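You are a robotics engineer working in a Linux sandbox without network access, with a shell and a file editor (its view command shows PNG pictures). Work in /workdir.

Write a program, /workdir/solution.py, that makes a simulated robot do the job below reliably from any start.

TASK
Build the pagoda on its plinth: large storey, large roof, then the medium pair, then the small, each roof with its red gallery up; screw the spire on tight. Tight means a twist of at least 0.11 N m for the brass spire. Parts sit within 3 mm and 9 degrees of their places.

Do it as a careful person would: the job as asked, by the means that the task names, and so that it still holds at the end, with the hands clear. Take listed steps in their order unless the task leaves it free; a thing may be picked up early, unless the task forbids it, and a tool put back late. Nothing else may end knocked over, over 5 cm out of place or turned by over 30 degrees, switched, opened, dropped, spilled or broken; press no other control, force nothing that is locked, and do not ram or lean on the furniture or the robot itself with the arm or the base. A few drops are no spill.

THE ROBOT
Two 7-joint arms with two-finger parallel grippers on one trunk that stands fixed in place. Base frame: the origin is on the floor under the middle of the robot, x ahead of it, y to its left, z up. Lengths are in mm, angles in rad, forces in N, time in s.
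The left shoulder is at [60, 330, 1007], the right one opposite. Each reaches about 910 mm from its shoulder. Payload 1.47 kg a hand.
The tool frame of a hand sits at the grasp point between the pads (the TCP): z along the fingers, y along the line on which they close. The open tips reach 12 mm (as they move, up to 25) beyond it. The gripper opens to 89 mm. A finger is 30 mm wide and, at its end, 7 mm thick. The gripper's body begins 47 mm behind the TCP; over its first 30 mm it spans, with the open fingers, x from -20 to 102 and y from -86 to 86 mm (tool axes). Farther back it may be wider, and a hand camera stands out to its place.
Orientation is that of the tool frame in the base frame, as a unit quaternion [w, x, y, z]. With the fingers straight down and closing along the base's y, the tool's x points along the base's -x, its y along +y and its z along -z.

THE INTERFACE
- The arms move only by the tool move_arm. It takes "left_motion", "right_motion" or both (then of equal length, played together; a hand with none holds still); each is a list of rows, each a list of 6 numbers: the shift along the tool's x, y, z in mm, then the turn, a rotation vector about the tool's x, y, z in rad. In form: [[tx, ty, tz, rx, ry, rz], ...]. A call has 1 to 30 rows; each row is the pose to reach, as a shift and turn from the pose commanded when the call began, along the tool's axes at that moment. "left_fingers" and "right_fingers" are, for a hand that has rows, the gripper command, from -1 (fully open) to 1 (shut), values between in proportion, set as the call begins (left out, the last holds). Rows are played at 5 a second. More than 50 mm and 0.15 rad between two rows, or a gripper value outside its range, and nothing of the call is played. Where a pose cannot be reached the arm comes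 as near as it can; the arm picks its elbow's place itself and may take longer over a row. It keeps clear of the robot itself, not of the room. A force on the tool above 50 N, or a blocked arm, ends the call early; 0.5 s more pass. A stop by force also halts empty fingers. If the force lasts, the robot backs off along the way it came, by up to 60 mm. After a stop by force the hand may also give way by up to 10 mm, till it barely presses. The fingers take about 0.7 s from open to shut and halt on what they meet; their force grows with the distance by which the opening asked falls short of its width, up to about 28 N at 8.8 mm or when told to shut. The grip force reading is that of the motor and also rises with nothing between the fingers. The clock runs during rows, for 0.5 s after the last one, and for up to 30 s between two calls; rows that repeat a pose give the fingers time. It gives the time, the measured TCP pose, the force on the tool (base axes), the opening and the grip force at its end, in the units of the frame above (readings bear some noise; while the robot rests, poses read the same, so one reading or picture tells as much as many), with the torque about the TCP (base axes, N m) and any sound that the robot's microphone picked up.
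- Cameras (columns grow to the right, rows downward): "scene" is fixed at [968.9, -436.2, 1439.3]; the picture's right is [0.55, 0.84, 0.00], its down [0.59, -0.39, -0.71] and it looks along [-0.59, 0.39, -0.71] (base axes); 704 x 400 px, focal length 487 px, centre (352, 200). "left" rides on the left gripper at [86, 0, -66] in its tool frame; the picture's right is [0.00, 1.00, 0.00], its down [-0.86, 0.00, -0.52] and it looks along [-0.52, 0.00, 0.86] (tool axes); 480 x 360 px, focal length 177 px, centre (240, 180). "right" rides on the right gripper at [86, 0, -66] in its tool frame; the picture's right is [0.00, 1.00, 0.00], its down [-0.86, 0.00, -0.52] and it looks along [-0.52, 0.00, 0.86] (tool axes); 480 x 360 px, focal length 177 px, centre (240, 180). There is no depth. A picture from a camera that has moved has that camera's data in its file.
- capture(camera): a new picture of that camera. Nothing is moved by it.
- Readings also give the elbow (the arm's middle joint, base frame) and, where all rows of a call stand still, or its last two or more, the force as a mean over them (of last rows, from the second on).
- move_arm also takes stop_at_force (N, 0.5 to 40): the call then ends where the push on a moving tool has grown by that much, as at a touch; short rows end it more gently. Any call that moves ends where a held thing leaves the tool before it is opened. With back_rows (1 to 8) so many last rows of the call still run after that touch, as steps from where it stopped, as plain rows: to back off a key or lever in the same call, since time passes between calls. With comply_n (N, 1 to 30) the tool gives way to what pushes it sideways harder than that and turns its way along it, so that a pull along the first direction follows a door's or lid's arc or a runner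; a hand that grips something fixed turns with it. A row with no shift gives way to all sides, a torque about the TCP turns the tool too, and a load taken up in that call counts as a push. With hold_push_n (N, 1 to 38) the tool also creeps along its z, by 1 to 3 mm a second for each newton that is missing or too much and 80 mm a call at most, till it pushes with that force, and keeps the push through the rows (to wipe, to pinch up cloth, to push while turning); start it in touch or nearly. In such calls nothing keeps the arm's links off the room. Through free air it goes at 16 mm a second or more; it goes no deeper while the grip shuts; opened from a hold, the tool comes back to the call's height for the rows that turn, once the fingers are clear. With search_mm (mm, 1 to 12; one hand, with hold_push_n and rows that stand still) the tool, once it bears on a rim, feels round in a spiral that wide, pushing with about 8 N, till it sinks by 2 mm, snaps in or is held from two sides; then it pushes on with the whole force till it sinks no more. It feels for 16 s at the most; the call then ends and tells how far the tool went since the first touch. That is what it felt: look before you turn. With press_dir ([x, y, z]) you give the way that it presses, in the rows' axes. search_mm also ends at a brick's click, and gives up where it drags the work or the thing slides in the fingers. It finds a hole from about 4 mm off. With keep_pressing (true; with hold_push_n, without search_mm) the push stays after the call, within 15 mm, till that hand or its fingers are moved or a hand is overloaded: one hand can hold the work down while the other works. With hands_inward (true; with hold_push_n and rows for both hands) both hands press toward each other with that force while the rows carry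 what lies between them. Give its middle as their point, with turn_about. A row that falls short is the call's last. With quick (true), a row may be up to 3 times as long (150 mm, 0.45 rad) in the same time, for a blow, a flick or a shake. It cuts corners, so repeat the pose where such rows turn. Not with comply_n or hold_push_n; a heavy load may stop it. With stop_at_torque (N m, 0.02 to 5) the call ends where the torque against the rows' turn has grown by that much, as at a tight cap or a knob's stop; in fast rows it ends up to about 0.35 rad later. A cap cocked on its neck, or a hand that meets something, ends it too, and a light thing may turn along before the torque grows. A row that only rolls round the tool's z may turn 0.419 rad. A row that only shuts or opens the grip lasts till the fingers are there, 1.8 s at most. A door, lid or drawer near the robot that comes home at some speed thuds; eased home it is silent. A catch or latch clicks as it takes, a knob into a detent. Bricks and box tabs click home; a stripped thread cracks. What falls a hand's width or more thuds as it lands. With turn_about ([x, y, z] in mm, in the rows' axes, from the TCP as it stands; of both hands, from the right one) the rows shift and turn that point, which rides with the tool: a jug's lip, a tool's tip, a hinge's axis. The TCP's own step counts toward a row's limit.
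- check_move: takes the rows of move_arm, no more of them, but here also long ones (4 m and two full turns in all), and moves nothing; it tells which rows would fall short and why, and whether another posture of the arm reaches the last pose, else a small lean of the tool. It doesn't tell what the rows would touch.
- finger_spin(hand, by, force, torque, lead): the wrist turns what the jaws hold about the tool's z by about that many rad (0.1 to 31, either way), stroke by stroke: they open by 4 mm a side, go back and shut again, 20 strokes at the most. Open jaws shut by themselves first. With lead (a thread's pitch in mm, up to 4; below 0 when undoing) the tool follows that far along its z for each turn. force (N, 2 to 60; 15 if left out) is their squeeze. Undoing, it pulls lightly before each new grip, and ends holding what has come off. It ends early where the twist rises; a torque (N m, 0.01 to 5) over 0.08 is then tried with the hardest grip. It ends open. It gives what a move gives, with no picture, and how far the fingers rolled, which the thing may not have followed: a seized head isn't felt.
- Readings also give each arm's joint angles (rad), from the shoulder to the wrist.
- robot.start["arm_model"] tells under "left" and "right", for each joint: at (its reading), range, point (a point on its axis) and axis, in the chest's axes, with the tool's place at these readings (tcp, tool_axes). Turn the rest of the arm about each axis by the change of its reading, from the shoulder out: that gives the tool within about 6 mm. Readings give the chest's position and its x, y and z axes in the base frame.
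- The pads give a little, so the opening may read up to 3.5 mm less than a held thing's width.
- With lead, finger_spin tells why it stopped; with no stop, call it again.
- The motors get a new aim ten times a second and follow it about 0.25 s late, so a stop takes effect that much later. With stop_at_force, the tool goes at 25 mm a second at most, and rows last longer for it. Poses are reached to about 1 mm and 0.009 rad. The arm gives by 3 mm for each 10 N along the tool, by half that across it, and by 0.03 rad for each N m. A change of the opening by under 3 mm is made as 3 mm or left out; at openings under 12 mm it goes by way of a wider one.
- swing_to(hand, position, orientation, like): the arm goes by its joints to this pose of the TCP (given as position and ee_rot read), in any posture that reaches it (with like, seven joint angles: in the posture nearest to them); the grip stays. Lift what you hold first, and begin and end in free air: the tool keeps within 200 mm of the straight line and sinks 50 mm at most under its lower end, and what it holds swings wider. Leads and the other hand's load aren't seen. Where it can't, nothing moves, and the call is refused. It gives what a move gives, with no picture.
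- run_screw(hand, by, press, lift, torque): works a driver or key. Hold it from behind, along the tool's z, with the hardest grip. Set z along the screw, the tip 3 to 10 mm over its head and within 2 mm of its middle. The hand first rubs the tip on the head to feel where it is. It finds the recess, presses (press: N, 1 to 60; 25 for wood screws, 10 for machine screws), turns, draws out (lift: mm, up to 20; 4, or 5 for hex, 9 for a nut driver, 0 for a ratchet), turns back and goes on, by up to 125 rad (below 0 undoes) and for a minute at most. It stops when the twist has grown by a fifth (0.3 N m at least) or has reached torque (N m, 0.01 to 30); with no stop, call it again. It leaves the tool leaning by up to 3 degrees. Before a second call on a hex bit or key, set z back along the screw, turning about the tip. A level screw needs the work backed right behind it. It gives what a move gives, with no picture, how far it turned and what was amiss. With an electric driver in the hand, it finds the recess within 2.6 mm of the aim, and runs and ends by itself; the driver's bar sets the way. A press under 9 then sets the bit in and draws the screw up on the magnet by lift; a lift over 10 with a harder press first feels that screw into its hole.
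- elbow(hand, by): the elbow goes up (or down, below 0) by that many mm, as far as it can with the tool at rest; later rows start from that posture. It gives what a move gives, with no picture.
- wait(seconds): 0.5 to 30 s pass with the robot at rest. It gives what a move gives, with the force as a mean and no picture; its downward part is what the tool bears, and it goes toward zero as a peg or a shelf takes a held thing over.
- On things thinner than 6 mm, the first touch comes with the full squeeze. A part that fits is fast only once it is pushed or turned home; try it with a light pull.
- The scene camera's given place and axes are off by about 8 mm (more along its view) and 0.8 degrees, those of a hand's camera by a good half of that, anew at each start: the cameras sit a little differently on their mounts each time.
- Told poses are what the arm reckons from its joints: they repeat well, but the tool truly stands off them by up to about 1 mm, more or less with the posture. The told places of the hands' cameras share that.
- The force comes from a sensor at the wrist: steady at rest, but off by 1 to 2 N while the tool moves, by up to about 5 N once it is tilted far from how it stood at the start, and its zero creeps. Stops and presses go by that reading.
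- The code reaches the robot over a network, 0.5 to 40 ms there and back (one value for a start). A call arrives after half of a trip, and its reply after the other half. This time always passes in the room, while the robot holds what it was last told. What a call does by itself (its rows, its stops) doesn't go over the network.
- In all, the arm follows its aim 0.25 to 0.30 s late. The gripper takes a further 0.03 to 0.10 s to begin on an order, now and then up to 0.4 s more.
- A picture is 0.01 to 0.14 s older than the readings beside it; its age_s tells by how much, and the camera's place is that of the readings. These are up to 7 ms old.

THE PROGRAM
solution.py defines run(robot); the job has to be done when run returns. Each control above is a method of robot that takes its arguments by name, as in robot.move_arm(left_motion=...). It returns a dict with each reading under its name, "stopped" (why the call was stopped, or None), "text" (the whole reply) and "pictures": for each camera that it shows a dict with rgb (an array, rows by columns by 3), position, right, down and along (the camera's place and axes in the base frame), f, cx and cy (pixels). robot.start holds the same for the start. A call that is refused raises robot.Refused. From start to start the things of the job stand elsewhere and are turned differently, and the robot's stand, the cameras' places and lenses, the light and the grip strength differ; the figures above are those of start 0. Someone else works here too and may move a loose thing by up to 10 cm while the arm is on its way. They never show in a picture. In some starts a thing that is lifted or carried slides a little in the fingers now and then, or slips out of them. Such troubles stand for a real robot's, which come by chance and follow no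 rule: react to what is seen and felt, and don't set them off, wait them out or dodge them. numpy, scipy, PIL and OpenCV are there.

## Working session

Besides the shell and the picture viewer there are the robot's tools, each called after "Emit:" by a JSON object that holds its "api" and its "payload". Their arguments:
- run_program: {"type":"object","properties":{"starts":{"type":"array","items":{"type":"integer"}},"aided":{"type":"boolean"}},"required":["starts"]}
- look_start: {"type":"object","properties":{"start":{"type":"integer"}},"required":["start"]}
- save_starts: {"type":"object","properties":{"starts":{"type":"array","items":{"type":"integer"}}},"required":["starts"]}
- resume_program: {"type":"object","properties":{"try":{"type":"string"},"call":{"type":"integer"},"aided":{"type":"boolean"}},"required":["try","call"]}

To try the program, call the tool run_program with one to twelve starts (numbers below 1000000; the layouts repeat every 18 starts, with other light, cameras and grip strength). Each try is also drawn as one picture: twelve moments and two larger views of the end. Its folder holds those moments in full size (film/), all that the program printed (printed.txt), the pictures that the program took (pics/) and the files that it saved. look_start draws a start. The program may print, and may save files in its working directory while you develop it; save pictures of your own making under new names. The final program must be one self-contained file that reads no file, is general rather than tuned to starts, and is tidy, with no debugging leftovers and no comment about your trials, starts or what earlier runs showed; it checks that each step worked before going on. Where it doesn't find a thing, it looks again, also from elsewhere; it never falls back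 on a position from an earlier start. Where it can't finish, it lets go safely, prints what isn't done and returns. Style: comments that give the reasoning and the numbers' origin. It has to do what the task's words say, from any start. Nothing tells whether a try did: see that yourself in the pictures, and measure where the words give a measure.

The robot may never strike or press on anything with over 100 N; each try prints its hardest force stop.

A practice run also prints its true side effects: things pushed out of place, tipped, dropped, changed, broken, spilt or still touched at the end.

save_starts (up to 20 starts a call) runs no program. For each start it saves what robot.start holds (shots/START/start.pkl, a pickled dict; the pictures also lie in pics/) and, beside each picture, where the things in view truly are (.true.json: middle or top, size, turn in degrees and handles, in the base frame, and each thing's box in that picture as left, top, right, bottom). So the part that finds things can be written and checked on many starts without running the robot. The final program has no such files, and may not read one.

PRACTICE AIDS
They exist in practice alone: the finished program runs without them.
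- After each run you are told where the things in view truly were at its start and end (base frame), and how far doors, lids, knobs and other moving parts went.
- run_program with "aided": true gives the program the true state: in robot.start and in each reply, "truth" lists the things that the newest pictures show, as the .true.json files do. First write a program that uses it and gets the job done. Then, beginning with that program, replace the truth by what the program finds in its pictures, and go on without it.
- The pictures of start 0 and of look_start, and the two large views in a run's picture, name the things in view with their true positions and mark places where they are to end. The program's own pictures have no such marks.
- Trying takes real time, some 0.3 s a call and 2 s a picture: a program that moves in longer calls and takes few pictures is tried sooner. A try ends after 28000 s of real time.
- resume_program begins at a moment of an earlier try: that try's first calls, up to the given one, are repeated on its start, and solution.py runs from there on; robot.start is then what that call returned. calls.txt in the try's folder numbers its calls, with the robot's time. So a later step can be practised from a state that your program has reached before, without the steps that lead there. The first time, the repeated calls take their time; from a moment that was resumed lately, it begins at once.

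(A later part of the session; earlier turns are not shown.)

```bash
cd /workdir && cat src/f_bench.py src/g_stack.py
```

```text
# ---- Keeping track of the table

# Doubts: three shifts and three turns.
MOUNT_DOUBT = (5, 5, 5, 0.01, 0.01, 0.01)  # a camera is told to 8 mm and 0.8 degrees in all
ON_TABLE = (4, 4, 0.7, 0.004, 0.004, 0.1)  # the table fixes a thing's height and lean
PROPPED = (2, 2, 2, 0.04, 0.04, 0.04)  # a fallen one may lie on something else
SEEN, WELL_SEEN = 0.33, 0.42  # a true fit scores 0.45 to 0.8


class Bench:
    """What is known of the things on the table, and the looking that keeps it true."""

    def __init__(self, robot):
        readings = dict(robot.start)
        self.robot = robot
        self.arms = [Arm(robot, side, readings) for side in ("left", "right")]
        self.mounts = {name: Estimate(np.eye(4), MOUNT_DOUBT)
                       for name in ("scene", "left", "right")}
        self.calibrated = set()
        self.pagoda, *self.loose = make_things()
        self.spire = self.loose[-1]
        self.tiers = [(10, POST_TOP), (88, 22)]  # widths and tops of the pagoda's bulk
        self.planner = Planner(self.arms)
        self.corner, self.surveys = None, []
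        self.blocked = []  # grips on the way to which a finger has met something

    @property
    def region(self):
        """The part of the table that the arms can reach, with 30 mm to spare at its edges."""
        return np.array([self.corner - 30, self.corner + (400, 900)])

    @property
    def handy_spot(self):
        """A place before the plinth, and nearer the middle, that both arms reach with ease."""
        return self.pagoda.middle[:2] * (1, 0.5) - (120, 0)

    @property
    def things(self):
        return [thing for thing in (self.pagoda, *self.loose) if thing.pose is not None]

    def look(self, arm=None):
        name = arm.side if arm else "scene"
        return View(self.robot.capture(camera=name)["pictures"][name], self.mounts[name], arm)

    def measure(self, views, thing, doubt=ON_TABLE, least=1):
        """Refine a thing's pose; False unless so many views agree on it near where it was."""
        if thing.pose is None:
            return False
        if not thing.holder:
            thing.settle()
        thing.set(thing.pose, doubt)
        sightings = [sight(view, thing, self.things) for view in views]
        note(self, sightings)  #DBG
        if min(one.quality for one in sightings) < SEEN: log('  poor', thing.name, [round(one.quality, 2) for one in sightings])  #DBG
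        sightings = [one for one in sightings if one.quality > SEEN]
        if len(sightings) < least:
            return False
        adjust([(one, thing) for one in sightings])
        report(self, thing, sightings)  #DBG
        return sum(one.miss(thing.pose) < 1 for one in sightings) >= least

    def check_on_post(self, views, part, least=1):
        """Find out whether so many views show the part on top of what is built so far."""
        before = part.pose
        seat = self.pagoda.pose @ frame((self.pagoda.height + part.standoff) * Z)
        part.set(seat, (1, 1, 1 + (part is self.spire), 0.005, 0.005, 0.02))
        sightings = [sight(view, part, self.things) for view in views]
        note(self, sightings)  #DBG
        log('  on post?', part.name, *['%.2f/%.1f %s %s' % (one.quality, one.showing, (one.pose - seat)[:3, 3].round(), 'Y' if one.lies_at(seat) else 'n') for one in sightings])  #DBG
        part.on_post = least <= sum(one.quality > WELL_SEEN and one.lies_at(seat)
                                    for one in sightings)
        part.pose = seat if part.on_post else before
        return part.on_post

    def add_to_pagoda(self, part):
        pagoda = self.pagoda
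        self.loose.remove(part)
        pagoda.shape.add(part.shape, pagoda.height)
        self.tiers += [(part.width, pagoda.height + 4), (part.grip, pagoda.height + part.height)]
        pagoda.paint, pagoda.height = part.paint, pagoda.height + part.height

    def mark_obstacles(self, but=None):
        self.planner.room = furniture(self.corner)
        self.planner.loose = [part.bounds for part in self.loose
                              if part is not but and part.pose is not None]
        if self.pagoda.pose is not None:
            self.planner.pagoda = [(self.pagoda.pose, (width / 2, width / 2, top))
                                   for width, top in self.tiers]
        if self.spire.on_post:
            self.planner.pagoda.append(self.spire.bounds)

    def free_spots(self, part):
        """Three places of bare table, as near as can be to the handy spot."""
        view, grid = self.look(), table_grid(self.region, 0)
        size = (part.width + 30) // 3
        room = cv2.blur(view.values(view.wood, grid), (size, size), borderType=cv2.BORDER_CONSTANT)
        places = grid[room > 0.8][:, :2]
        for thing in self.things:
            if thing is not part:  # 0.7 of a square's width reaches its corners
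                places = places[norm(places - thing.middle[:2])
                                > 0.7 * (part.width + thing.width) + 35]
        spots = []
        while len(places) and len(spots) < 3:
            spots.append(places[norm(places - self.handy_spot).argmin()].tolist())
            places = places[norm(places - spots[-1]) > 70]
        log('  spots', spots)  #DBG
        return spots

    def plan(self, part, ways, opening, **options):
        """Bring an arm to the start of the best of the part's ways."""
        self.mark_obstacles(but=part)
        choices = list(ways(part, self))
        for grip in self.blocked:  # leave out those whose fingers would go to the same places
            choices = [(grasp, cost, route) for grasp, cost, route in choices
                       if norm((route[2] - grip)[:3, 3]) > 30
                       or abs(route[2][:3, 1] @ grip[:3, 1]) < math.cos(15 * DEG)]
        if not choices:
            raise NoWay(f"the {part.name} lies so that it can't be gripped")
        grasps, costs, routes = zip(*choices)
        arm, choice = self.planner.begin(routes, costs, opening, **options)
        return arm, grasps[choice], routes[choice]

    def overlook(self, centre, arm=None):
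        """Three pictures from above, shifted, turned and tilted, and one from the scene camera."""
        height = TABLE_Z + POST_TOP + 85 + 60 * self.spire.on_post  # well over post and spire
        routes, costs = [], []
        offsets = (0, 0), (-90, 0), (-190, 0), (-60, 120), (-60, -120), (-140, 210), (-140, -210)
        for heading, (x, y) in itertools.product(range(0, 360, 45), offsets):
            above = frame([centre[0] + x, centre[1] + y, height], heading * DEG * Z)
            routes.append([above @ frame([0, -40, 0]) @ tool(-55 * DEG, 0),
                           above @ frame([-50, 0, 0]) @ tool(0, 25 * DEG),
                           above @ frame([0, 40, 0]) @ tool(55 * DEG, 0)])
            costs.append((math.hypot(x, y) / 140) ** 2)
        self.mark_obstacles()
        if arm:
            _, choice = self.planner.take(self.planner.options(arm, routes, costs, FULL_OPENING))
        else:
            arm, choice = self.planner.begin(routes, costs, FULL_OPENING)
        views = []
        for pose in routes[choice]:
            arm.go(pose, opening=FULL_OPENING, rest=1)
            views.append(self.look(arm))
        return views + [self.look()]

    def calibrate(self, arm):
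        """Find how the cameras truly sit: only then do turned views agree on the things."""
        views = self.overlook(self.pagoda.middle, arm)
        things = self.things
        for thing in things:
            thing.settle()
            thing.set(thing.pose, (10, 10, 0.5, 0.002, 0.002, 0.1))
        pairs = [(sight(view, thing, things, (8, 8, 4, 0.01, 0.01, 0.08)), thing)
                 for view in views for thing in things]
        note(self, [s for s, _ in pairs])  #DBG
        pairs = [(one, thing) for one, thing in pairs
                 if one.quality > WELL_SEEN and one.showing > 0.5]
        mounts = self.mounts[arm.side], self.mounts["scene"]
        doubts = [mount.covariance for mount in mounts]
        for _ in range(2):  # the second time without things that were misread or moved
            for mount, doubt in zip(mounts, doubts):
                mount.covariance = doubt
            adjust(pairs, mounts)
            log('  calib', len(pairs), 'mount', between(np.eye(4), mounts[0].pose) * [1, 1, 1, 1e3, 1e3, 1e3], np.sqrt(np.diag(mounts[0].covariance))[:3], 'res', np.percentile([0] + [one.miss(thing.pose) for one, thing in pairs], [50, 90, 100]))  #DBG
            pairs = [(one, thing) for one, thing in pairs if one.miss(thing.pose) < 0.7]
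        if np.diag(mounts[0].covariance).max() > 1.5 ** 2:
            raise Trouble(f"the {arm.side} camera could not be calibrated")
        self.calibrated.add(arm)
        self.surveys += views
        self.corner = find_corner(self.surveys)
        log('corner', self.corner)  #DBG

    def find(self, views, things):
        """Look for the things all over the table; returns those that were found."""
        screens = [] if self.pagoda in things else [self.pagoda]
        fits = [fit for view, thing in itertools.product(views, things)
                for fit in candidates(view, thing, self.region, screens)]
        found = assign(fits, things, least=0.3 ** 2 * (len(views) + 0.5))
        note(self, list(found.values()))  #DBG
        for thing, fit in found.items():
            thing.set(thing.levelled(fit.pose), ON_TABLE)
        log('  find', *['%s %s%s' % (t.name, np.sort(assign.table[i])[::-1][:2], (t.middle[:2].round(), round(t.pose[2, 2], 1)) if t in found else 'MISSING') for i, t in enumerate(things)])  #DBG
        return [thing for thing in things
                if (self.find_fallen(views, thing, fits) if thing.tumbled else thing in found)]

    def find_fallen(self, views, part, fits):
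        """Try the part's eight best fits that are not of other things; True if views agree."""
        taken = np.array([thing.middle for thing in self.things if thing is not part])
        fits = [fit for fit in fits if fit.thing is part and norm(taken - fit.middle).min() > 30]
        if not fits:
            return False
        before = part.pose
        part.pose = locate(views, sorted(fits, key=lambda fit: -fit.quality)[:8], self.things)
        seen = self.measure(views, part, PROPPED, least=3)
        log('  fallen', seen, part.middle.round(), np.degrees(np.arccos(part.pose[2, :3])).round(), np.sort([r[0] for r in locate.results])[::-1])  #DBG
        part.settle()
        if not seen:
            part.pose = before
        return seen

    def take_stock(self):
        """Look at everything anew, from one place after another, till the next part is found."""
        part, standing = self.loose[0], False
        spots = [thing.middle for thing in (self.pagoda, part) if thing.pose is not None]
        for spot in spots + [self.corner + (170, y) for y in (220, 470, 70, 720)]:
            try:
                views = self.overlook(spot)
            except NoWay:
                continue
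            if not standing:
                standing = self.measure(views, self.pagoda, least=2)
            if not standing and self.find(views, [self.pagoda]):
                standing = True
                self.measure(views, self.pagoda)
            if standing and (self.check_on_post(views, part, least=3)
                             or part in self.find(views, self.loose)):
                return
        part.tumbled = True
        raise Trouble(f"the {(part if standing else self.pagoda).name} is not to be found")

    def first_look(self):
        """Find the table and the things before anything moves."""
        self.surveys = [self.look(arm) for arm in self.arms] + [self.look()]
        align(self.surveys[2], self.surveys[:2])
        self.corner = find_corner(self.surveys)
        log('corner', self.corner)  #DBG
        self.find(self.surveys, [self.pagoda, *self.loose])
        self.mark_obstacles()

    def survey(self):
        """Make sure of the things, and calibrate both hands' cameras while the parts lie apart."""
        planner = self.planner
        planner.edge_away(self.arms[1])
        for arm in self.arms:
            if arm not in self.calibrated:
                planner.park(planner.other(arm))
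                planner.active = arm
                if len(self.things) <= len(self.loose):
                    self.take_stock()
                self.calibrate(arm)


# ---- Stacking

IN_HAND = (3, 1, 3, 0.003, 0.08, 0.003)  # the pads leave a part free to slide and to pivot
UNPIVOTED = (3, 1, 3, 0.003, 0.003, 0.003)  # it has only slid
AS_GRIPPED = (0.7, 0.5, 0.7, 0.003, 0.003, 0.003)  # it is off by the arm's own error alone
THREAD_TRAVEL = 4  # from where the spire perches on the stud to its seat


class Errand:
    """One attempt at doing something with a part, by the best of some ways."""

    def __init__(self, bench, part, ways, opening, **options):
        self.bench, self.part, self.pagoda, self.opening = bench, part, bench.pagoda, opening
        self.arm, self.grasp, route = bench.plan(part, ways, opening, **options)
        self.entry, *self.route = route  # then: above the part, at it, and onward
        self.origin = self.route[1] @ np.linalg.inv(self.grasp)

    def approach(self):
        """Come down to the part, looking twice on the way, as it may be moved meanwhile."""
        arm, part = self.arm, self.part
        arm.way_out, goal = [self.route[0], self.entry], self.route[1]
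        unturned = np.linalg.inv(self.origin) @ part.pose  # the route may use a like side of it
        for height in (100, 32):  # at 32 the finger tips still clear the part
            arm.go(raised(goal, height), opening=self.opening, rest=1)
            if not self.bench.measure([self.bench.look(arm)], part):
                raise Lost(part)
            part.settle()
            self.origin = part.pose @ np.linalg.inv(unturned)
            goal = self.origin @ self.grasp
            change = between(self.route[1], goal)
            if norm(change[:3]) > 12 or norm(change[3:]) > 0.2:  # the route no longer holds
                raise Lost(part)
        arm.way_out.insert(0, raised(goal, 32))
        try:
            arm.go(raised(goal, 28), goal, step=5, stop_at_force=5)
        except Trouble:
            self.bench.blocked.append(goal)
            raise


class Push(Errand):
    """Moves a part with the finger tips, and then looks how it has come to lie."""

    def run(self):
        self.approach()
        correction = self.origin @ self.grasp @ np.linalg.inv(self.route[1])
        self.arm.move(*(correction @ self.route[2:-1]), step=5, stop_at_force=6)
        self.arm.way_out = [shifted(self.arm.pose, (self.route[-1] - self.arm.pose)[2, 3] * Z)]
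        self.arm.withdraw()
        self.part.tumbled = True
        self.bench.take_stock()


class Flip(Push):
    """Tips a roof that has landed upside down back onto its eaves."""

    def __init__(self, bench, roof):
        super().__init__(bench, roof, ways_to_flip, FULL_OPENING)


class Shove(Push):
    """Slides a part out of a place where the open fingers have no room."""

    def __init__(self, bench, part):
        super().__init__(bench, part, ways_to_shove, 0)


class Transport(Errand):
    """Picks a part up and carries it; deliver says what becomes of it."""

    def __init__(self, bench, part, ways, **options):
        widest = part.span(np.eye(4))
        if widest > FULL_OPENING:
            raise NoWay(f"the {part.name} is too wide to be gripped as it lies")
        super().__init__(bench, part, ways, min(widest + SPARE, FULL_OPENING), **options)

    def run(self):
        self.approach()
        self.grip()
        try:
            # Squaring a part, the pads may press it on the table, which springs the arm.
            self.arm.go(shifted(self.arm.pose, 20 * Z), step=8, slack=15)
            self.arm.go(*self.route[2:7])
            inject(self)  #DBG
            self.deliver()
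        except Trouble:
            if self.part.holder:
                self.give_up()
            raise

    def grip(self):
        arm, part = self.arm, self.part
        arm.set_fingers(0)
        log('  grip', arm.opening, arm.read('grip_force'))  #DBG
        # The parts' widths differ by 2.7 mm or more; leaning pads stop early, on its edges.
        if abs(arm.opening - part.span(self.grasp)) > 1.8 + 25 * abs(arm.pose[2, 1]):
            self.release()
            raise Lost(part)
        off = between(self.origin @ self.grasp, arm.pose)
        off *= (1, 0, 1, 0, 1, 0)  # the pads centre the part and square it
        part.holder, part.pose = arm, np.linalg.inv(self.grasp @ frame(off[:3], off[3:]))

    def check_hold(self, view):
        """Measure how the part sits in the fingers."""
        part, gripped = self.part, self.part.pose

        def fits(doubt):
            part.pose = gripped
            return self.bench.measure([view], part, doubt)

        if part is self.bench.spire:  # slim and glinting, it shows too little for a free fit
            seen = fits(AS_GRIPPED) or fits(UNPIVOTED)
        else:
            seen = fits(IN_HAND)
            if seen and norm(between(gripped, part.pose)[3:]) < 1.2 * DEG:  # a picture's error
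                fits(UNPIVOTED)
        if not seen:
            part.pose = gripped
            raise Trouble(f"the {part.name} sits askew in the fingers")
        slid = between(np.linalg.inv(self.grasp), part.pose)
        if norm(slid[:3]) > 2 or norm(slid[3:]) > 0.03: log('  SLID', part.name, slid * [1, 1, 1, 57, 57, 57])  #DBG
        if norm(slid[:3]) > 12 or norm(slid[3:]) > 15 * DEG:  # most of the pads' hold is gone
            raise Trouble(f"the {part.name} has slid in the fingers")

    def release(self):
        arm, part = self.arm, self.part
        if part.holder:
            part.holder, part.pose = None, arm.pose @ part.pose
        arm.set_fingers(self.opening)

    def set_down(self, place):
        """Lower the part by feel, as it may hang lower than is known, and let it go."""
        arm, part = self.arm, self.part
        down = place @ np.linalg.inv(part.pose)
        arm.move(shifted(down, 40 * Z), step=20)
        arm.move(shifted(down, -3 * Z), step=3, stop_at_force=3)
        self.release()
        part.pose = part.levelled(part.pose)
        arm.way_out = [shifted(arm.pose, 40 * Z), shifted(down, CARRY * Z)]

    def give_up(self):
        """Take the part back to where it came from, unless it has fallen or is on the post."""
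        arm, part = self.arm, self.part
        *aside, height = (arm.pose @ part.pose - self.pagoda.pose)[:3, 3]
        log('  give up', arm.opening, round(norm(aside)), round(height))  #DBG
        arm.way_out = [shifted(arm.pose, (CARRY - height) * Z)]
        if arm.opening > 3 and (norm(aside) > 10 or height > POST_TOP):
            # Go back from the leg of the route that the hand is nearest to.
            places = np.array(self.route[2:8])[:, :3, 3]
            away = norm(places - arm.pose[:3, 3])
            leg = np.argmin(away[:-1] + away[1:] - norm(np.diff(places, axis=0)))
            arm.move(*self.route[2 + leg:1:-1], step=20)
            self.set_down(self.origin)
        self.release()
        part.pose, part.tumbled = part.levelled(part.pose), True


class Relay(Transport):
    """Moves a part to a handier place, for when no arm can take it straight to the post."""

    def __init__(self, bench, part):
        spots = bench.free_spots(part)
        super().__init__(bench, part, lambda *scene: ways_to_spots(*scene, spots))

    def deliver(self):
        self.set_down(self.route[-1] @ np.linalg.inv(self.grasp))
        self.arm.withdraw()


class Delivery(Transport):
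    """Puts a part on the post."""

    def __init__(self, bench, part):
        super().__init__(bench, part, ways_to_post, pagoda_from=10)
        self.foot = self.pagoda.levelled(self.route[-1] @ np.linalg.inv(self.grasp))

    def holding_at(self, height, offset=np.eye(4)):
        """The tool's pose that holds the part on the post's axis, this high over the table."""
        return self.foot @ offset @ frame(height * Z) @ np.linalg.inv(self.part.pose)

    def deliver(self):
        arm, part, bench = self.arm, self.part, self.bench
        for _ in range(3):  # a part that misses the post may have slid, so each try aims anew
            self.aim()
            arm.go(self.holding_at(CARRY), self.holding_at(POST_TOP + 5), step=15)
            arm.go(self.holding_at(POST_TOP + 4), rest=1)  # a short move ends more exactly
            if self.perch() if part is bench.spire else self.thread():
                break
            arm.go(self.holding_at(CARRY), step=5, stop_at_force=4)
        else:
            raise Trouble(f"the {part.name} does not go onto the post")
        arm.way_out = [self.holding_at(CARRY)]
        if part is bench.spire:  # draw the fingers off it first
            away = arm.pose @ frame(-70 * Z)
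            arm.way_out = [away, shifted(away, 30 * Z)]
        self.release()
        arm.withdraw()
        if not bench.check_on_post([bench.look(arm), bench.look()], part):
            part.tumbled = True
            raise Lost(part)

    def aim(self):
        """Measure the held part and the pagoda with the same camera, so that its errors cancel."""
        arm, bench, part, pagoda = self.arm, self.bench, self.part, self.pagoda
        views = []
        for pose in viewpoints(part, self.foot, self.grasp):
            arm.go(pose @ np.linalg.inv(part.pose), rest=1)
            views.append(bench.look(arm))
        self.check_hold(views[1])
        facing = turn(between(pagoda.levelled(pagoda.pose), self.foot)[3:])
        if not bench.measure(views, pagoda, least=2):
            raise Lost(pagoda)
        # The post is plumb, and what is measured best is the place of its top.
        self.foot = pagoda.levelled(pagoda.pose @ facing)
        self.foot[:3, 3] = apply(pagoda.pose, POST_TOP * Z) - POST_TOP * Z

    def lower(self, height, step, force, offset):
        """Lower the part till it meets this force; returns the height at which it ends."""
        arm, part = self.arm, self.part
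        arm.move(self.holding_at(height, offset), step=step, stop_at_force=force)
        log('   lower', height, '->', round((arm.pose @ part.pose - self.foot)[2, 3], 1), arm.read('contact_force'))  #DBG
        if abs(arm.opening - part.grip) > 3:
            raise Lost(part)
        return (arm.pose @ part.pose - self.foot)[2, 3]

    def thread(self):
        """Slowly over stud and taper (they end at 162), briskly down, slowly onto the seat."""
        seat = self.pagoda.height
        # The hole has 2 degrees of play, and the aim errs most along the line of sight.
        for twist, ahead, force in ((0, 0, 4), (2, -0.8, 6), (-2, 0.8, 6), (-2, -1.2, 6),
                                    (2, 1.2, 6), (0, 0, 9)):
            offset = frame(ahead * X, twist * DEG * Z)
            height = self.lower(157, 1.5, force, offset)
            if height < 159:
                break
            if height > POST_TOP - 4:  # it stands on the stud: the hole was missed
                return False
            self.arm.go(shifted(self.arm.pose, 3 * Z))
        else:
            return False
        for force in (4, 7):
            if height > seat + 8:
                height = self.lower(seat + 5, 5, force, offset)
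        return height < seat + 10 and self.lower(seat - 3, 1, 4, offset) < seat + 2

    def perch(self):
        """Set the spire on the stud: unless it has missed, it sinks 5 mm, down to the thread."""
        for aside in ((0, 0), (1.5, 0), (-1.5, 0), (0, 1.5), (0, -1.5)):
            moved = frame([*aside, 0])
            if any(aside):
                self.arm.go(shifted(self.arm.pose, 4 * Z), self.holding_at(POST_TOP + 3, moved))
            if self.lower(POST_TOP - 8, 0.7, 3, moved) < POST_TOP - 2.5:
                self.part.standoff = THREAD_TRAVEL
                return True
        return False
```

Emit:
{"api": "run_program", "payload": {"starts": [138,139,140,141,142,143,144,145,146,147,148,149]}}

```text
start 138: the program ran to its end; ended at 648 s after 352 calls; force stops 0; side effects: none; picture: runs/049_start138/film.png
truly, at the start (base frame, mm): pagoda plinth middle [577.0, 120.0, 853.0], turned 87.0 degrees; large pagoda storey middle [492.0, -133.0, 776.0], turned -98.0 degrees; large pagoda roof middle [560.0, 262.0, 772.0], turned -76.0 degrees; medium pagoda storey middle [432.0, 7.0, 774.0], turned 106.0 degrees; medium pagoda roof middle [531.0, -16.0, 772.0], turned 125.0 degrees; small pagoda storey middle [594.0, -120.0, 772.0], turned -54.0 degrees; small pagoda roof middle [484.0, 392.0, 772.0], turned -125.0 degrees; brass spire middle [442.0, 152.0, 769.0], turned -20.0 degrees; cassette middle [695.0, 20.0, 764.0], turned -100.0 degrees; cassette middle [690.0, -110.0, 764.0], turned -82.0 degrees; recipe card middle [695.0, 360.0, 761.0], turned -86.0 degrees
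truly, at the end (base frame, mm): pagoda plinth middle [578.0, 119.0, 853.0], turned 84.0 degrees; large pagoda roof middle [578.0, 119.0, 825.0], turned -94.0 degrees; medium pagoda storey middle [578.0, 119.0, 851.0], turned 85.0 degrees; medium pagoda roof middle [578.0, 119.0, 876.0], turned 85.0 degrees; small pagoda storey middle [578.0, 119.0, 900.0], turned 85.0 degrees; small pagoda roof middle [578.0, 119.0, 924.0], turned -94.0 degrees; brass spire middle [578.0, 119.0, 971.0], turned 144.0 degrees
truly, parts that move: right bench drawer slides from 0 (shut) to 320 (open) mm: 0 at the start, 0 to 0 on the way, 0 at the end; disc player play key slides from 0 (shut) to 2 (open) mm: -0 at the start, -0 to -0 on the way, -0 at the end; disc player skip key slides from 0 (shut) to 2 (open) mm: -0 at the start, -0 to -0 on the way, -0 at the end; disc player open catch slides from 0 (shut) to 6 (open) mm: -0 at the start, -0 to -0 on the way, -0 at the end; eject key slides from 0 (shut) to 8 (open) mm: -0 at the start, -0 to -0 on the way, -0 at the end; radio rewind key slides from 0 (shut) to 2 (open) mm: -0 at the start, -0 to -0 on the way, -0 at the end; radio volume dial turns from 0 (shut) to 270 (open) degrees: 0 at the start, 0 to 0 on the way, 0 at the end; radio play key slides from 0 (shut) to 2 (open) mm: -0 at the start, -0 to -0 on the way, -0 at the end
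 90  168 ASTRAY [ 0.79 -0.01 -0.19  2.03 -0.28  1.05 -0.54] [ 0.26 -0.02  0.34  2.04 -0.27  1.04 -0.56]
The spire has taken a twist of 0.29 N m.
The pagoda is built and its spire is tight.
calls 352 t 648.1 cpu 117 real 1266

start 139: the program ran to its end; ended at 613 s after 346 calls; force stops 0; side effects: none; picture: runs/049_start139/film.png
truly, at the start (base frame, mm): pagoda plinth middle [683.0, 66.0, 853.0], turned -180.0 degrees; large pagoda storey middle [576.0, -37.0, 776.0], turned 89.0 degrees; large pagoda roof middle [571.0, 192.0, 772.0], turned 15.0 degrees; medium pagoda storey middle [690.0, 258.0, 774.0], turned 15.0 degrees; medium pagoda roof middle [585.0, -135.0, 772.0], turned -126.0 degrees; small pagoda storey middle [686.0, -36.0, 772.0], turned 160.0 degrees; small pagoda roof middle [566.0, 57.0, 772.0], turned 163.0 degrees; brass spire middle [571.0, 307.0, 769.0], turned 148.0 degrees; new paperback middle [808.0, 142.0, 782.0], turned -97.0 degrees; paperback book middle [805.0, 140.0, 768.0], turned -84.0 degrees
truly, at the end (base frame, mm): pagoda plinth middle [683.0, 66.0, 853.0], turned 179.0 degrees; large pagoda roof middle [684.0, 66.0, 825.0], turned -1.0 degrees; medium pagoda roof middle [684.0, 66.0, 876.0], turned -90.0 degrees; small pagoda storey middle [683.0, 66.0, 900.0], turned 90.0 degrees; small pagoda roof middle [684.0, 66.0, 924.0], turned -180.0 degrees; brass spire middle [683.0, 66.0, 971.0], turned -106.0 degrees
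truly, parts that move: disc player open catch slides from 0 (shut) to 6 (open) mm: -0 at the start, -0 to -0 on the way, -0 at the end; right bench drawer slides from 0 (shut) to 320 (open) mm: 0 at the start, 0 to 0 on the way, 0 at the end; disc player play key slides from 0 (shut) to 2 (open) mm: -0 at the start, -0 to -0 on the way, -0 at the end; disc player skip key slides from 0 (shut) to 2 (open) mm: -0 at the start, -0 to -0 on the way, -0 at the end; eject key slides from 0 (shut) to 8 (open) mm: -0 at the start, -0 to -0 on the way, -0 at the end; radio rewind key slides from 0 (shut) to 2 (open) mm: -0 at the start, -0 to -0 on the way, -0 at the end; disc player lid turns from 0 (shut) to 100 (open) degrees: 0.1 at the start, 0.1 to 0.1 on the way, 0.1 at the end; radio tuning dial turns from 0 (shut) to 280 (open) degrees: 0 at the start, 0 to 0 on the way, 0 at the end
The spire has taken a twist of 0.24 N m.
The pagoda is built and its spire is tight.
calls 346 t 613.0 cpu 96 real 1231

start 140: the program ran to its end; ended at 613 s after 339 calls; force stops 0; side effects: none; picture: runs/049_start140/film.png
truly, at the start (base frame, mm): pagoda plinth middle [623.0, 217.0, 853.0], turned -90.0 degrees; large pagoda storey middle [500.0, 182.0, 776.0], turned 2.0 degrees; large pagoda roof middle [614.0, 376.0, 772.0], turned 173.0 degrees; medium pagoda storey middle [526.0, 261.0, 774.0], turned 145.0 degrees; medium pagoda roof middle [617.0, -38.0, 772.0], turned -114.0 degrees; small pagoda storey middle [569.0, 110.0, 772.0], turned 18.0 degrees; small pagoda roof middle [577.0, -143.0, 772.0], turned -86.0 degrees; brass spire middle [443.0, 306.0, 769.0], turned -32.0 degrees; fabric mist bottle middle [660.0, -404.0, 1191.0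], turned -100.0 degrees
truly, at the end (base frame, mm): pagoda plinth middle [623.0, 216.0, 853.0], turned -90.0 degrees; large pagoda roof middle [624.0, 216.0, 825.0], turned -180.0 degrees; medium pagoda roof middle [623.0, 217.0, 876.0], turned -90.0 degrees; small pagoda roof middle [623.0, 217.0, 924.0], turned -89.0 degrees; brass spire middle [623.0, 216.0, 971.0], turned 167.0 degrees; fabric mist bottle middle [660.0, -404.0, 1191.0], turned -100.0 degrees
truly, parts that move: disc player play key slides from 0 (shut) to 2 (open) mm: -0 at the start, -0 to -0 on the way, -0 at the end; disc player open catch slides from 0 (shut) to 6 (open) mm: -0 at the start, -0 to -0 on the way, -0 at the end; disc player skip key slides from 0 (shut) to 2 (open) mm: -0 at the start, -0 to -0 on the way, -0 at the end; right bench drawer slides from 0 (shut) to 320 (open) mm: 0 at the start, 0 to 0 on the way, 0 at the end; eject key slides from 0 (shut) to 8 (open) mm: -0 at the start, -0 to -0 on the way, -0 at the end; radio rewind key slides from 0 (shut) to 2 (open) mm: -0 at the start, -0 to -0 on the way, -0 at the end; radio volume dial turns from 0 (shut) to 270 (open) degrees: 0 at the start, 0 to 0 on the way, 0 at the end; radio play key slides from 0 (shut) to 2 (open) mm: -0 at the start, -0 to -0 on the way, -0 at the end
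The spire has taken a twist of 0.33 N m.
The pagoda is built and its spire is tight.
calls 339 t 613.3 cpu 95 real 1198

start 141: the program ran to its end; ended at 731 s after 391 calls; force stops 0; side effects: none; picture: runs/049_start141/film.png
truly, at the start (base frame, mm): pagoda plinth middle [535.0, 64.0, 853.0], turned -96.0 degrees; large pagoda storey middle [563.0, -168.0, 776.0], turned 51.0 degrees; large pagoda roof middle [561.0, 227.0, 772.0], turned -58.0 degrees; medium pagoda storey middle [436.0, -35.0, 774.0], turned 10.0 degrees; medium pagoda roof middle [530.0, -50.0, 772.0], turned -96.0 degrees; small pagoda storey middle [452.0, -190.0, 772.0], turned 175.0 degrees; small pagoda roof middle [425.0, 137.0, 772.0], turned -178.0 degrees; brass spire middle [403.0, 363.0, 769.0], turned 128.0 degrees; cassette middle [690.0, -160.0, 764.0], turned -82.0 degrees; cassette middle [695.0, -30.0, 764.0], turned -100.0 degrees; recipe card middle [695.0, 310.0, 761.0], turned -86.0 degrees; new paperback middle [708.0, 142.0, 782.0], turned -97.0 degrees; eject key middle [722.0, -384.0, 905.0], slid to -0.0 (shut 0.0, open 8.0); paperback book middle [705.0, 140.0, 768.0], turned -84.0 degrees; cassette middle [780.0, -155.0, 764.0], turned -95.0 degrees; fabric mist bottle middle [610.0, -454.0, 1191.0], turned -100.0 degrees
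truly, at the end (base frame, mm): pagoda plinth middle [534.0, 64.0, 853.0], turned -101.0 degrees; large pagoda roof middle [533.0, 65.0, 825.0], turned -101.0 degrees; medium pagoda roof middle [533.0, 64.0, 876.0], turned -102.0 degrees; small pagoda storey middle [533.0, 64.0, 900.0], turned 168.0 degrees; small pagoda roof middle [534.0, 64.0, 924.0], turned 174.0 degrees; brass spire middle [534.0, 64.0, 971.0], turned -38.0 degrees; fabric mist bottle middle [610.0, -454.0, 1191.0], turned -100.0 degrees
truly, parts that move: eject key slides from 0 (shut) to 8 (open) mm: -0 at the start, -0 to -0 on the way, -0 at the end; right bench drawer slides from 0 (shut) to 320 (open) mm: 0 at the start, 0 to 0 on the way, 0 at the end; disc player play key slides from 0 (shut) to 2 (open) mm: -0 at the start, -0 to -0 on the way, -0 at the end; disc player skip key slides from 0 (shut) to 2 (open) mm: -0 at the start, -0 to -0 on the way, -0 at the end; disc player open catch slides from 0 (shut) to 6 (open) mm: -0 at the start, -0 to -0 on the way, -0 at the end; cassette tray slides from 0 (shut) to 86 (open) mm: 0.3 at the start, 0.3 to 0.3 on the way, 0.3 at the end; radio rewind key slides from 0 (shut) to 2 (open) mm: -0 at the start, -0 to -0 on the way, -0 at the end; radio volume dial turns from 0 (shut) to 270 (open) degrees: 0 at the start, 0 to 0 on the way, 0 at the end
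Mishap: a move was stopped in row 10 (left hand): the held thing left the tool.
Mishap: a move was stopped in row 5 (left hand): the held thing left the tool.
The spire has taken a twist of 0.33 N m.
The pagoda is built and its spire is tight.
calls 391 t 731.4 cpu 159 real 1434

start 142: the program ran to its end; ended at 663 s after 373 calls; force stops 0; side effects: none; picture: runs/049_start142/film.png
truly, at the start (base frame, mm): pagoda plinth middle [559.0, 119.0, 853.0], turned -85.0 degrees; large pagoda storey middle [445.0, -2.0, 776.0], turned 31.0 degrees; large pagoda roof middle [517.0, 237.0, 772.0], turned -2.0 degrees; medium pagoda storey middle [586.0, 403.0, 774.0], turned -164.0 degrees; medium pagoda roof middle [535.0, -107.0, 772.0], turned -81.0 degrees; small pagoda storey middle [438.0, -128.0, 772.0], turned -90.0 degrees; small pagoda roof middle [448.0, 107.0, 772.0], turned -41.0 degrees; brass spire middle [592.0, -1.0, 769.0], turned -176.0 degrees; new paperback middle [708.0, 192.0, 782.0], turned -97.0 degrees; recipe card middle [695.0, 360.0, 761.0], turned -86.0 degrees; cassette middle [690.0, -110.0, 764.0], turned -82.0 degrees; paperback book middle [705.0, 190.0, 768.0], turned -84.0 degrees; eject key middle [722.0, -334.0, 905.0], slid to -0.0 (shut 0.0, open 8.0); cassette middle [695.0, 20.0, 764.0], turned -100.0 degrees; radio volume dial middle [758.0, -335.0, 1027.0], turned to 0.0 degrees (shut 0.0, open 270.0); right bench drawer middle [589.0, 185.0, 645.0], slid to 0.0 (shut 0.0, open 320.0)
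truly, at the end (base frame, mm): pagoda plinth middle [560.0, 119.0, 853.0], turned -87.0 degrees; large pagoda roof middle [560.0, 120.0, 825.0], turned 3.0 degrees; medium pagoda storey middle [559.0, 119.0, 851.0], turned -177.0 degrees; medium pagoda roof middle [559.0, 119.0, 876.0], turned -86.0 degrees; small pagoda storey middle [560.0, 120.0, 900.0], turned -86.0 degrees; small pagoda roof middle [559.0, 119.0, 924.0], turned -86.0 degrees; brass spire middle [560.0, 119.0, 971.0], turned 138.0 degrees; fabric mist bottle middle [610.0, -404.0, 1191.0], turned -100.0 degrees; spray head middle [608.0, -413.0, 1214.0], turned -100.0 degrees; boxed cassette middle [677.0, -452.0, 1179.0], turned 180.0 degrees
truly, parts that move: eject key slides from 0 (shut) to 8 (open) mm: -0 at the start, -0 to -0 on the way, -0 at the end; radio volume dial turns from 0 (shut) to 270 (open) degrees: 0 at the start, 0 to 0 on the way, 0 at the end; right bench drawer slides from 0 (shut) to 320 (open) mm: 0 at the start, 0 to 0 on the way, 0 at the end; disc player skip key slides from 0 (shut) to 2 (open) mm: -0 at the start, -0 to -0 on the way, -0 at the end; disc player open catch slides from 0 (shut) to 6 (open) mm: -0 at the start, -0 to -0 on the way, -0 at the end; disc player play key slides from 0 (shut) to 2 (open) mm: -0 at the start, -0 to -0 on the way, -0 at the end; radio rewind key slides from 0 (shut) to 2 (open) mm: -0 at the start, -0 to -0 on the way, -0 at the end; radio play key slides from 0 (shut) to 2 (open) mm: -0 at the start, -0 to -0 on the way, -0 at the end
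Mishap: a move was stopped in row 7 (right hand): the held thing left the tool.
The spire has taken a twist of 0.32 N m.
The pagoda is built and its spire is tight.
calls 373 t 662.7 cpu 111 real 1262

start 143: the program ran to its end; ended at 911 s after 491 calls; force stops 0; side effects: none; picture: runs/049_start143/film.png
truly, at the start (base frame, mm): pagoda plinth middle [580.0, 23.0, 853.0], turned -88.0 degrees; large pagoda storey middle [578.0, -184.0, 776.0], turned 0.0 degrees; large pagoda roof middle [580.0, 170.0, 772.0], turned -89.0 degrees; medium pagoda storey middle [547.0, 348.0, 774.0], turned -170.0 degrees; medium pagoda roof middle [559.0, -92.0, 772.0], turned -91.0 degrees; small pagoda storey middle [465.0, -168.0, 772.0], turned -54.0 degrees; small pagoda roof middle [464.0, -74.0, 772.0], turned 81.0 degrees; brass spire middle [451.0, 101.0, 769.0], turned 72.0 degrees; cassette middle [690.0, -160.0, 764.0], turned -82.0 degrees; cassette middle [695.0, -30.0, 764.0], turned -100.0 degrees; new paperback middle [708.0, 142.0, 782.0], turned -97.0 degrees; paperback book middle [705.0, 140.0, 768.0], turned -84.0 degrees; recipe card middle [695.0, 310.0, 761.0], turned -86.0 degrees; right bench drawer middle [589.0, 135.0, 645.0], slid to 0.0 (shut 0.0, open 320.0); cassette middle [780.0, -155.0, 764.0], turned -95.0 degrees
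truly, at the end (base frame, mm): pagoda plinth middle [582.0, 23.0, 853.0], turned -87.0 degrees; large pagoda storey middle [582.0, 23.0, 798.0], turned 93.0 degrees; large pagoda roof middle [582.0, 23.0, 825.0], turned -87.0 degrees; medium pagoda storey middle [581.0, 23.0, 851.0], turned -177.0 degrees; medium pagoda roof middle [581.0, 22.0, 876.0], turned -87.0 degrees; small pagoda storey middle [581.0, 23.0, 900.0], turned -177.0 degrees; small pagoda roof middle [581.0, 22.0, 924.0], turned 93.0 degrees; recipe card middle [695.0, 310.0, 761.0], turned -86.0 degrees; recipe card middle [795.0, 325.0, 761.0], turned -93.0 degrees; sponge middle [880.0, 460.0, 776.0]; handkerchief middle [785.0, 734.0, 779.0], its own corners [[660.0, 859.0, 779.0], [663.0, 610.0, 780.0], [911.0, 615.0, 779.0], [910.0, 857.0, 781.0]], 100% lying open; new paperback middle [708.0, 142.0, 782.0], turned -97.0 degrees
truly, parts that move: right bench drawer slides from 0 (shut) to 320 (open) mm: 0 at the start, 0 to 0 on the way, 0 at the end; disc player open catch slides from 0 (shut) to 6 (open) mm: -0 at the start, -0 to -0 on the way, -0 at the end; disc player lid turns from 0 (shut) to 100 (open) degrees: 0.1 at the start, 0.1 to 0.1 on the way, 0.1 at the end; disc player play key slides from 0 (shut) to 2 (open) mm: -0 at the start, -0 to -0 on the way, -0 at the end; disc player skip key slides from 0 (shut) to 2 (open) mm: -0 at the start, -0 to -0 on the way, -0 at the end; cassette tray slides from 0 (shut) to 86 (open) mm: 0.3 at the start, 0.3 to 0.3 on the way, 0.3 at the end; radio power key slides from 0 (shut) to 2 (open) mm: -0 at the start, -0 to -0 on the way, -0 at the end; eject key slides from 0 (shut) to 8 (open) mm: -0 at the start, -0 to -0 on the way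, -0 at the end
Mishap: a move was stopped in row 3 (left hand): the held thing left the tool.
Mishap: a move was stopped in row 13 (right hand): the held thing left the tool.
257  482 RELAY
259  489 RELAY by shove
Mishap: the spire is not where it should be.
296  560 RELAY
Mishap: the spire is not where it should be.
Mishap: the spire is not to be found.
Mishap: the spire is not to be found.
436  813 ASTRAY [-0.12  0.03  0.42  1.83 -0.01  1.29 -0.02] [-0.44  0.04  0.74  1.83 -0.03  1.29 -0.01]
Mishap: the spire is not to be found.
Not done, as the spire is not to be found. Still to be fitted: spire
calls 491 t 910.8 cpu 295 real 1444

start 144: the program ran to its end; ended at 628 s after 339 calls; force stops 0; side effects: none; picture: runs/049_start144/film.png
truly, at the start (base frame, mm): pagoda plinth middle [603.0, -128.0, 853.0], turned -83.0 degrees; large pagoda storey middle [603.0, -324.0, 776.0], turned -166.0 degrees; large pagoda roof middle [611.0, 12.0, 772.0], turned -87.0 degrees; medium pagoda storey middle [481.0, 41.0, 774.0], turned -8.0 degrees; medium pagoda roof middle [620.0, -235.0, 772.0], turned -90.0 degrees; small pagoda storey middle [498.0, -287.0, 772.0], turned 117.0 degrees; small pagoda roof middle [495.0, -86.0, 772.0], turned -96.0 degrees; brass spire middle [603.0, 120.0, 769.0], turned -79.0 degrees
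truly, at the end (base frame, mm): pagoda plinth middle [604.0, -128.0, 853.0], turned -84.0 degrees; large pagoda roof middle [603.0, -128.0, 825.0], turned -84.0 degrees; medium pagoda roof middle [603.0, -128.0, 876.0], turned -84.0 degrees; small pagoda roof middle [603.0, -128.0, 924.0], turned -83.0 degrees; brass spire middle [604.0, -128.0, 971.0], turned 138.0 degrees; fabric mist bottle middle [660.0, -604.0, 1191.0], turned -100.0 degrees
truly, parts that move: right bench drawer slides from 0 (shut) to 320 (open) mm: 0 at the start, 0 to 0 on the way, 0 at the end; disc player play key slides from 0 (shut) to 2 (open) mm: -0 at the start, -0 to -0 on the way, -0 at the end; disc player skip key slides from 0 (shut) to 2 (open) mm: -0 at the start, -0 to -0 on the way, -0 at the end; radio volume dial turns from 0 (shut) to 270 (open) degrees: 0 at the start, 0 to 0 on the way, 0 at the end; radio rewind key slides from 0 (shut) to 2 (open) mm: -0 at the start, -0 to -0 on the way, -0 at the end; eject key slides from 0 (shut) to 8 (open) mm: -0 at the start, -0 to -0 on the way, -0 at the end; radio play key slides from 0 (shut) to 2 (open) mm: -0 at the start, -0 to -0 on the way, -0 at the end; disc player open catch slides from 0 (shut) to 6 (open) mm: -0 at the start, -0 to -0 on the way, -0 at the end
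The spire has taken a twist of 0.33 N m.
The pagoda is built and its spire is tight.
calls 339 t 627.6 cpu 98 real 1219

start 145: the program ran to its end; ended at 631 s after 353 calls; force stops 0; side effects: none; picture: runs/049_start145/film.png
truly, at the start (base frame, mm): pagoda plinth middle [682.0, -41.0, 853.0], turned -89.0 degrees; large pagoda storey middle [566.0, -204.0, 776.0], turned -93.0 degrees; large pagoda roof middle [671.0, 123.0, 772.0], turned -109.0 degrees; medium pagoda storey middle [654.0, 226.0, 774.0], turned 91.0 degrees; medium pagoda roof middle [668.0, -186.0, 772.0], turned -96.0 degrees; small pagoda storey middle [551.0, -277.0, 772.0], turned 83.0 degrees; small pagoda roof middle [560.0, -53.0, 772.0], turned -118.0 degrees; brass spire middle [551.0, 53.0, 769.0], turned 117.0 degrees; cassette middle [795.0, -130.0, 764.0], turned -100.0 degrees; cassette middle [790.0, -260.0, 764.0], turned -82.0 degrees
truly, at the end (base frame, mm): pagoda plinth middle [681.0, -41.0, 853.0], turned -92.0 degrees; large pagoda storey middle [681.0, -42.0, 798.0], turned -92.0 degrees; large pagoda roof middle [681.0, -41.0, 825.0], turned -92.0 degrees; medium pagoda storey middle [681.0, -41.0, 851.0], turned -1.0 degrees; medium pagoda roof middle [681.0, -41.0, 876.0], turned -91.0 degrees; small pagoda storey middle [681.0, -41.0, 900.0], turned 179.0 degrees; small pagoda roof middle [681.0, -41.0, 924.0], turned -90.0 degrees; brass spire middle [681.0, -41.0, 971.0], turned -151.0 degrees
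truly, parts that move: right bench drawer slides from 0 (shut) to 320 (open) mm: 0 at the start, 0 to 0 on the way, 0 at the end; disc player play key slides from 0 (shut) to 2 (open) mm: -0 at the start, -0 to -0 on the way, -0 at the end; disc player open catch slides from 0 (shut) to 6 (open) mm: -0 at the start, -0 to -0 on the way, -0 at the end; disc player skip key slides from 0 (shut) to 2 (open) mm: -0 at the start, -0 to -0 on the way, -0 at the end; eject key slides from 0 (shut) to 8 (open) mm: -0 at the start, -0 to -0 on the way, -0 at the end; disc player lid turns from 0 (shut) to 100 (open) degrees: 0.1 at the start, 0.1 to 0.1 on the way, 0.1 at the end; radio tuning dial turns from 0 (shut) to 280 (open) degrees: 0 at the start, 0 to 0 on the way, 0 at the end; cassette tray slides from 0 (shut) to 86 (open) mm: 0.3 at the start, 0.3 to 0.3 on the way, 0.3 at the end
The spire has taken a twist of 0.34 N m.
The pagoda is built and its spire is tight.
calls 353 t 631.4 cpu 100 real 1251

start 146: the program ran to its end; ended at 600 s after 336 calls; force stops 0; side effects: none; picture: runs/049_start146/film.png
truly, at the start (base frame, mm): pagoda plinth middle [607.0, -115.0, 853.0], turned -172.0 degrees; large pagoda storey middle [585.0, -329.0, 776.0], turned 70.0 degrees; large pagoda roof middle [608.0, 164.0, 772.0], turned -57.0 degrees; medium pagoda storey middle [651.0, 0.0, 774.0], turned 102.0 degrees; medium pagoda roof middle [636.0, -225.0, 772.0], turned -92.0 degrees; small pagoda storey middle [539.0, -248.0, 772.0], turned 5.0 degrees; small pagoda roof middle [495.0, -159.0, 772.0], turned -87.0 degrees; brass spire middle [491.0, 138.0, 769.0], turned 53.0 degrees; recipe card middle [745.0, 160.0, 761.0],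 turned -86.0 degrees; new paperback middle [758.0, -8.0, 782.0], turned -97.0 degrees; fabric mist bottle middle [660.0, -604.0, 1191.0], turned -100.0 degrees; paperback book middle [755.0, -10.0, 768.0], turned -84.0 degrees; right bench drawer middle [639.0, -15.0, 645.0], slid to 0.0 (shut 0.0, open 320.0)
truly, at the end (base frame, mm): pagoda plinth middle [604.0, -115.0, 853.0], turned -175.0 degrees; large pagoda storey middle [603.0, -116.0, 798.0], turned -175.0 degrees; large pagoda roof middle [603.0, -116.0, 825.0], turned -85.0 degrees; medium pagoda storey middle [604.0, -116.0, 851.0], turned 95.0 degrees; medium pagoda roof middle [604.0, -116.0, 876.0], turned -175.0 degrees; small pagoda storey middle [604.0, -116.0, 900.0], turned -85.0 degrees; small pagoda roof middle [604.0, -115.0, 924.0], turned -83.0 degrees; brass spire middle [604.0, -115.0, 971.0], turned -166.0 degrees; fabric mist bottle middle [660.0, -604.0, 1191.0], turned -100.0 degrees
truly, parts that move: right bench drawer slides from 0 (shut) to 320 (open) mm: 0 at the start, 0 to 0 on the way, 0 at the end; disc player play key slides from 0 (shut) to 2 (open) mm: -0 at the start, -0 to -0 on the way, -0 at the end; disc player skip key slides from 0 (shut) to 2 (open) mm: -0 at the start, -0 to -0 on the way, -0 at the end; radio volume dial turns from 0 (shut) to 270 (open) degrees: 0 at the start, 0 to 0 on the way, 0 at the end; radio rewind key slides from 0 (shut) to 2 (open) mm: -0 at the start, -0 to -0 on the way, -0 at the end; eject key slides from 0 (shut) to 8 (open) mm: -0 at the start, -0 to -0 on the way, -0 at the end; disc player open catch slides from 0 (shut) to 6 (open) mm: -0 at the start, -0 to -0 on the way, -0 at the end; radio play key slides from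 0 (shut) to 2 (open) mm: -0 at the start, -0 to -0 on the way, -0 at the end
The spire has taken a twist of 0.31 N m.
The pagoda is built and its spire is tight.
calls 336 t 600.0 cpu 92 real 1137

start 147: the program ran to its end; ended at 608 s after 333 calls; force stops 0; side effects: none; picture: runs/049_start147/film.png
truly, at the start (base frame, mm): pagoda plinth middle [582.0, -12.0, 853.0], turned -95.0 degrees; large pagoda storey middle [460.0, -108.0, 776.0], turned -98.0 degrees; large pagoda roof middle [543.0, 121.0, 772.0], turned 21.0 degrees; medium pagoda storey middle [486.0, 229.0, 774.0], turned -91.0 degrees; medium pagoda roof middle [562.0, -178.0, 772.0], turned 103.0 degrees; small pagoda storey middle [437.0, -197.0, 772.0], turned -30.0 degrees; small pagoda roof middle [471.0, -6.0, 772.0], turned -92.0 degrees; brass spire middle [558.0, 236.0, 769.0], turned -148.0 degrees
truly, at the end (base frame, mm): pagoda plinth middle [583.0, -10.0, 853.0], turned -96.0 degrees; large pagoda roof middle [583.0, -10.0, 825.0], turned -6.0 degrees; medium pagoda roof middle [583.0, -11.0, 876.0], turned 87.0 degrees; small pagoda storey middle [583.0, -11.0, 900.0], turned 176.0 degrees; small pagoda roof middle [583.0, -10.0, 924.0], turned -93.0 degrees; brass spire middle [583.0, -10.0, 971.0], turned -141.0 degrees; fabric mist bottle middle [610.0, -504.0, 1191.0], turned -100.0 degrees
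truly, parts that move: disc player play key slides from 0 (shut) to 2 (open) mm: -0 at the start, -0 to -0 on the way, -0 at the end; disc player skip key slides from 0 (shut) to 2 (open) mm: -0 at the start, -0 to -0 on the way, -0 at the end; disc player open catch slides from 0 (shut) to 6 (open) mm: -0 at the start, -0 to -0 on the way, -0 at the end; right bench drawer slides from 0 (shut) to 320 (open) mm: 0 at the start, 0 to 0 on the way, 0 at the end; eject key slides from 0 (shut) to 8 (open) mm: -0 at the start, -0 to -0 on the way, -0 at the end; radio volume dial turns from 0 (shut) to 270 (open) degrees: 0 at the start, 0 to 0 on the way, 0 at the end; radio rewind key slides from 0 (shut) to 2 (open) mm: -0 at the start, -0 to -0 on the way, -0 at the end; radio play key slides from 0 (shut) to 2 (open) mm: -0 at the start, -0 to -0 on the way, -0 at the end
The spire has taken a twist of 0.31 N m.
The pagoda is built and its spire is tight.
calls 333 t 608.1 cpu 91 real 1222

start 148: the program ran to its end; ended at 713 s after 381 calls; force stops 0; side effects: none; picture: runs/049_start148/film.png
truly, at the start (base frame, mm): pagoda plinth middle [660.0, 0.0, 853.0], turned -87.0 degrees; large pagoda storey middle [669.0, -211.0, 776.0], turned 4.0 degrees; large pagoda roof middle [650.0, 125.0, 772.0], turned -101.0 degrees; medium pagoda storey middle [624.0, 255.0, 774.0], turned -12.0 degrees; medium pagoda roof middle [668.0, -114.0, 772.0], turned 75.0 degrees; small pagoda storey middle [522.0, -156.0, 772.0], turned 96.0 degrees; small pagoda roof middle [533.0, 53.0, 772.0], turned 5.0 degrees; brass spire middle [559.0, 165.0, 769.0], turned -78.0 degrees
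truly, at the end (base frame, mm): pagoda plinth middle [660.0, 0.0, 853.0], turned -88.0 degrees; large pagoda roof middle [660.0, 0.0, 825.0], turned -88.0 degrees; medium pagoda roof middle [660.0, 0.0, 876.0], turned 2.0 degrees; small pagoda roof middle [660.0, 0.0, 924.0], turned 3.0 degrees; brass spire middle [660.0, 0.0, 971.0], turned 165.0 degrees
truly, parts that move: right bench drawer slides from 0 (shut) to 320 (open) mm: 0 at the start, 0 to 0 on the way, 0 at the end; disc player open catch slides from 0 (shut) to 6 (open) mm: -0 at the start, -0 to -0 on the way, -0 at the end; disc player play key slides from 0 (shut) to 2 (open) mm: -0 at the start, -0 to -0 on the way, -0 at the end; eject key slides from 0 (shut) to 8 (open) mm: -0 at the start, -0 to -0 on the way, -0 at the end; disc player skip key slides from 0 (shut) to 2 (open) mm: -0 at the start, -0 to -0 on the way, -0 at the end; cassette tray slides from 0 (shut) to 86 (open) mm: 0.3 at the start, 0.3 to 0.3 on the way, 0.3 at the end; radio play key slides from 0 (shut) to 2 (open) mm: -0 at the start, -0 to -0 on the way, -0 at the end; disc player lid turns from 0 (shut) to 100 (open) degrees: 0.1 at the start, 0.1 to 0.1 on the way, 0.1 at the end
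Mishap: the large storey is not where it should be.
The spire has taken a twist of 0.33 N m.
The pagoda is built and its spire is tight.
calls 381 t 713.3 cpu 142 real 1424

start 149: the program ran to its end; ended at 646 s after 347 calls; force stops 0; side effects: none; picture: runs/049_start149/film.png
truly, at the start (base frame, mm): pagoda plinth middle [578.0, 150.0, 853.0], turned 2.0 degrees; large pagoda storey middle [556.0, 42.0, 776.0], turned -41.0 degrees; large pagoda roof middle [453.0, 185.0, 772.0], turned -169.0 degrees; medium pagoda storey middle [592.0, 275.0, 774.0], turned -158.0 degrees; medium pagoda roof middle [576.0, -76.0, 772.0], turned -179.0 degrees; small pagoda storey middle [462.0, 87.0, 772.0], turned -2.0 degrees; small pagoda roof middle [544.0, 374.0, 772.0], turned 174.0 degrees; brass spire middle [391.0, 309.0, 769.0], turned -155.0 degrees; cassette middle [690.0, -110.0, 764.0], turned -82.0 degrees; cassette middle [695.0, 20.0, 764.0], turned -100.0 degrees
truly, at the end (base frame, mm): pagoda plinth middle [578.0, 151.0, 853.0], turned 1.0 degrees; large pagoda storey middle [578.0, 152.0, 798.0], turned -90.0 degrees; large pagoda roof middle [578.0, 151.0, 825.0], turned -179.0 degrees; medium pagoda storey middle [578.0, 151.0, 851.0], turned -179.0 degrees; medium pagoda roof middle [578.0, 151.0, 876.0], turned -88.0 degrees; small pagoda storey middle [578.0, 151.0, 900.0], turned 2.0 degrees; small pagoda roof middle [578.0, 151.0, 924.0], turned -177.0 degrees; brass spire middle [578.0, 151.0, 971.0], turned -77.0 degrees
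truly, parts that move: disc player play key slides from 0 (shut) to 2 (open) mm: -0 at the start, -0 to -0 on the way, -0 at the end; disc player skip key slides from 0 (shut) to 2 (open) mm: -0 at the start, -0 to -0 on the way, -0 at the end; disc player open catch slides from 0 (shut) to 6 (open) mm: -0 at the start, -0 to -0 on the way, -0 at the end; right bench drawer slides from 0 (shut) to 320 (open) mm: 0 at the start, 0 to 0 on the way, 0 at the end; radio volume dial turns from 0 (shut) to 270 (open) degrees: 0 at the start, 0 to 0 on the way, 0 at the end; disc player lid turns from 0 (shut) to 100 (open) degrees: 0.1 at the start, 0.1 to 0.1 on the way, 0.1 at the end; eject key slides from 0 (shut) to 8 (open) mm: -0 at the start, -0 to -0 on the way, -0 at the end; radio rewind key slides from 0 (shut) to 2 (open) mm: -0 at the start, -0 to -0 on the way, -0 at the end
The spire has taken a twist of 0.31 N m.
The pagoda is built and its spire is tight.
calls 347 t 645.6 cpu 118 real 1314
```

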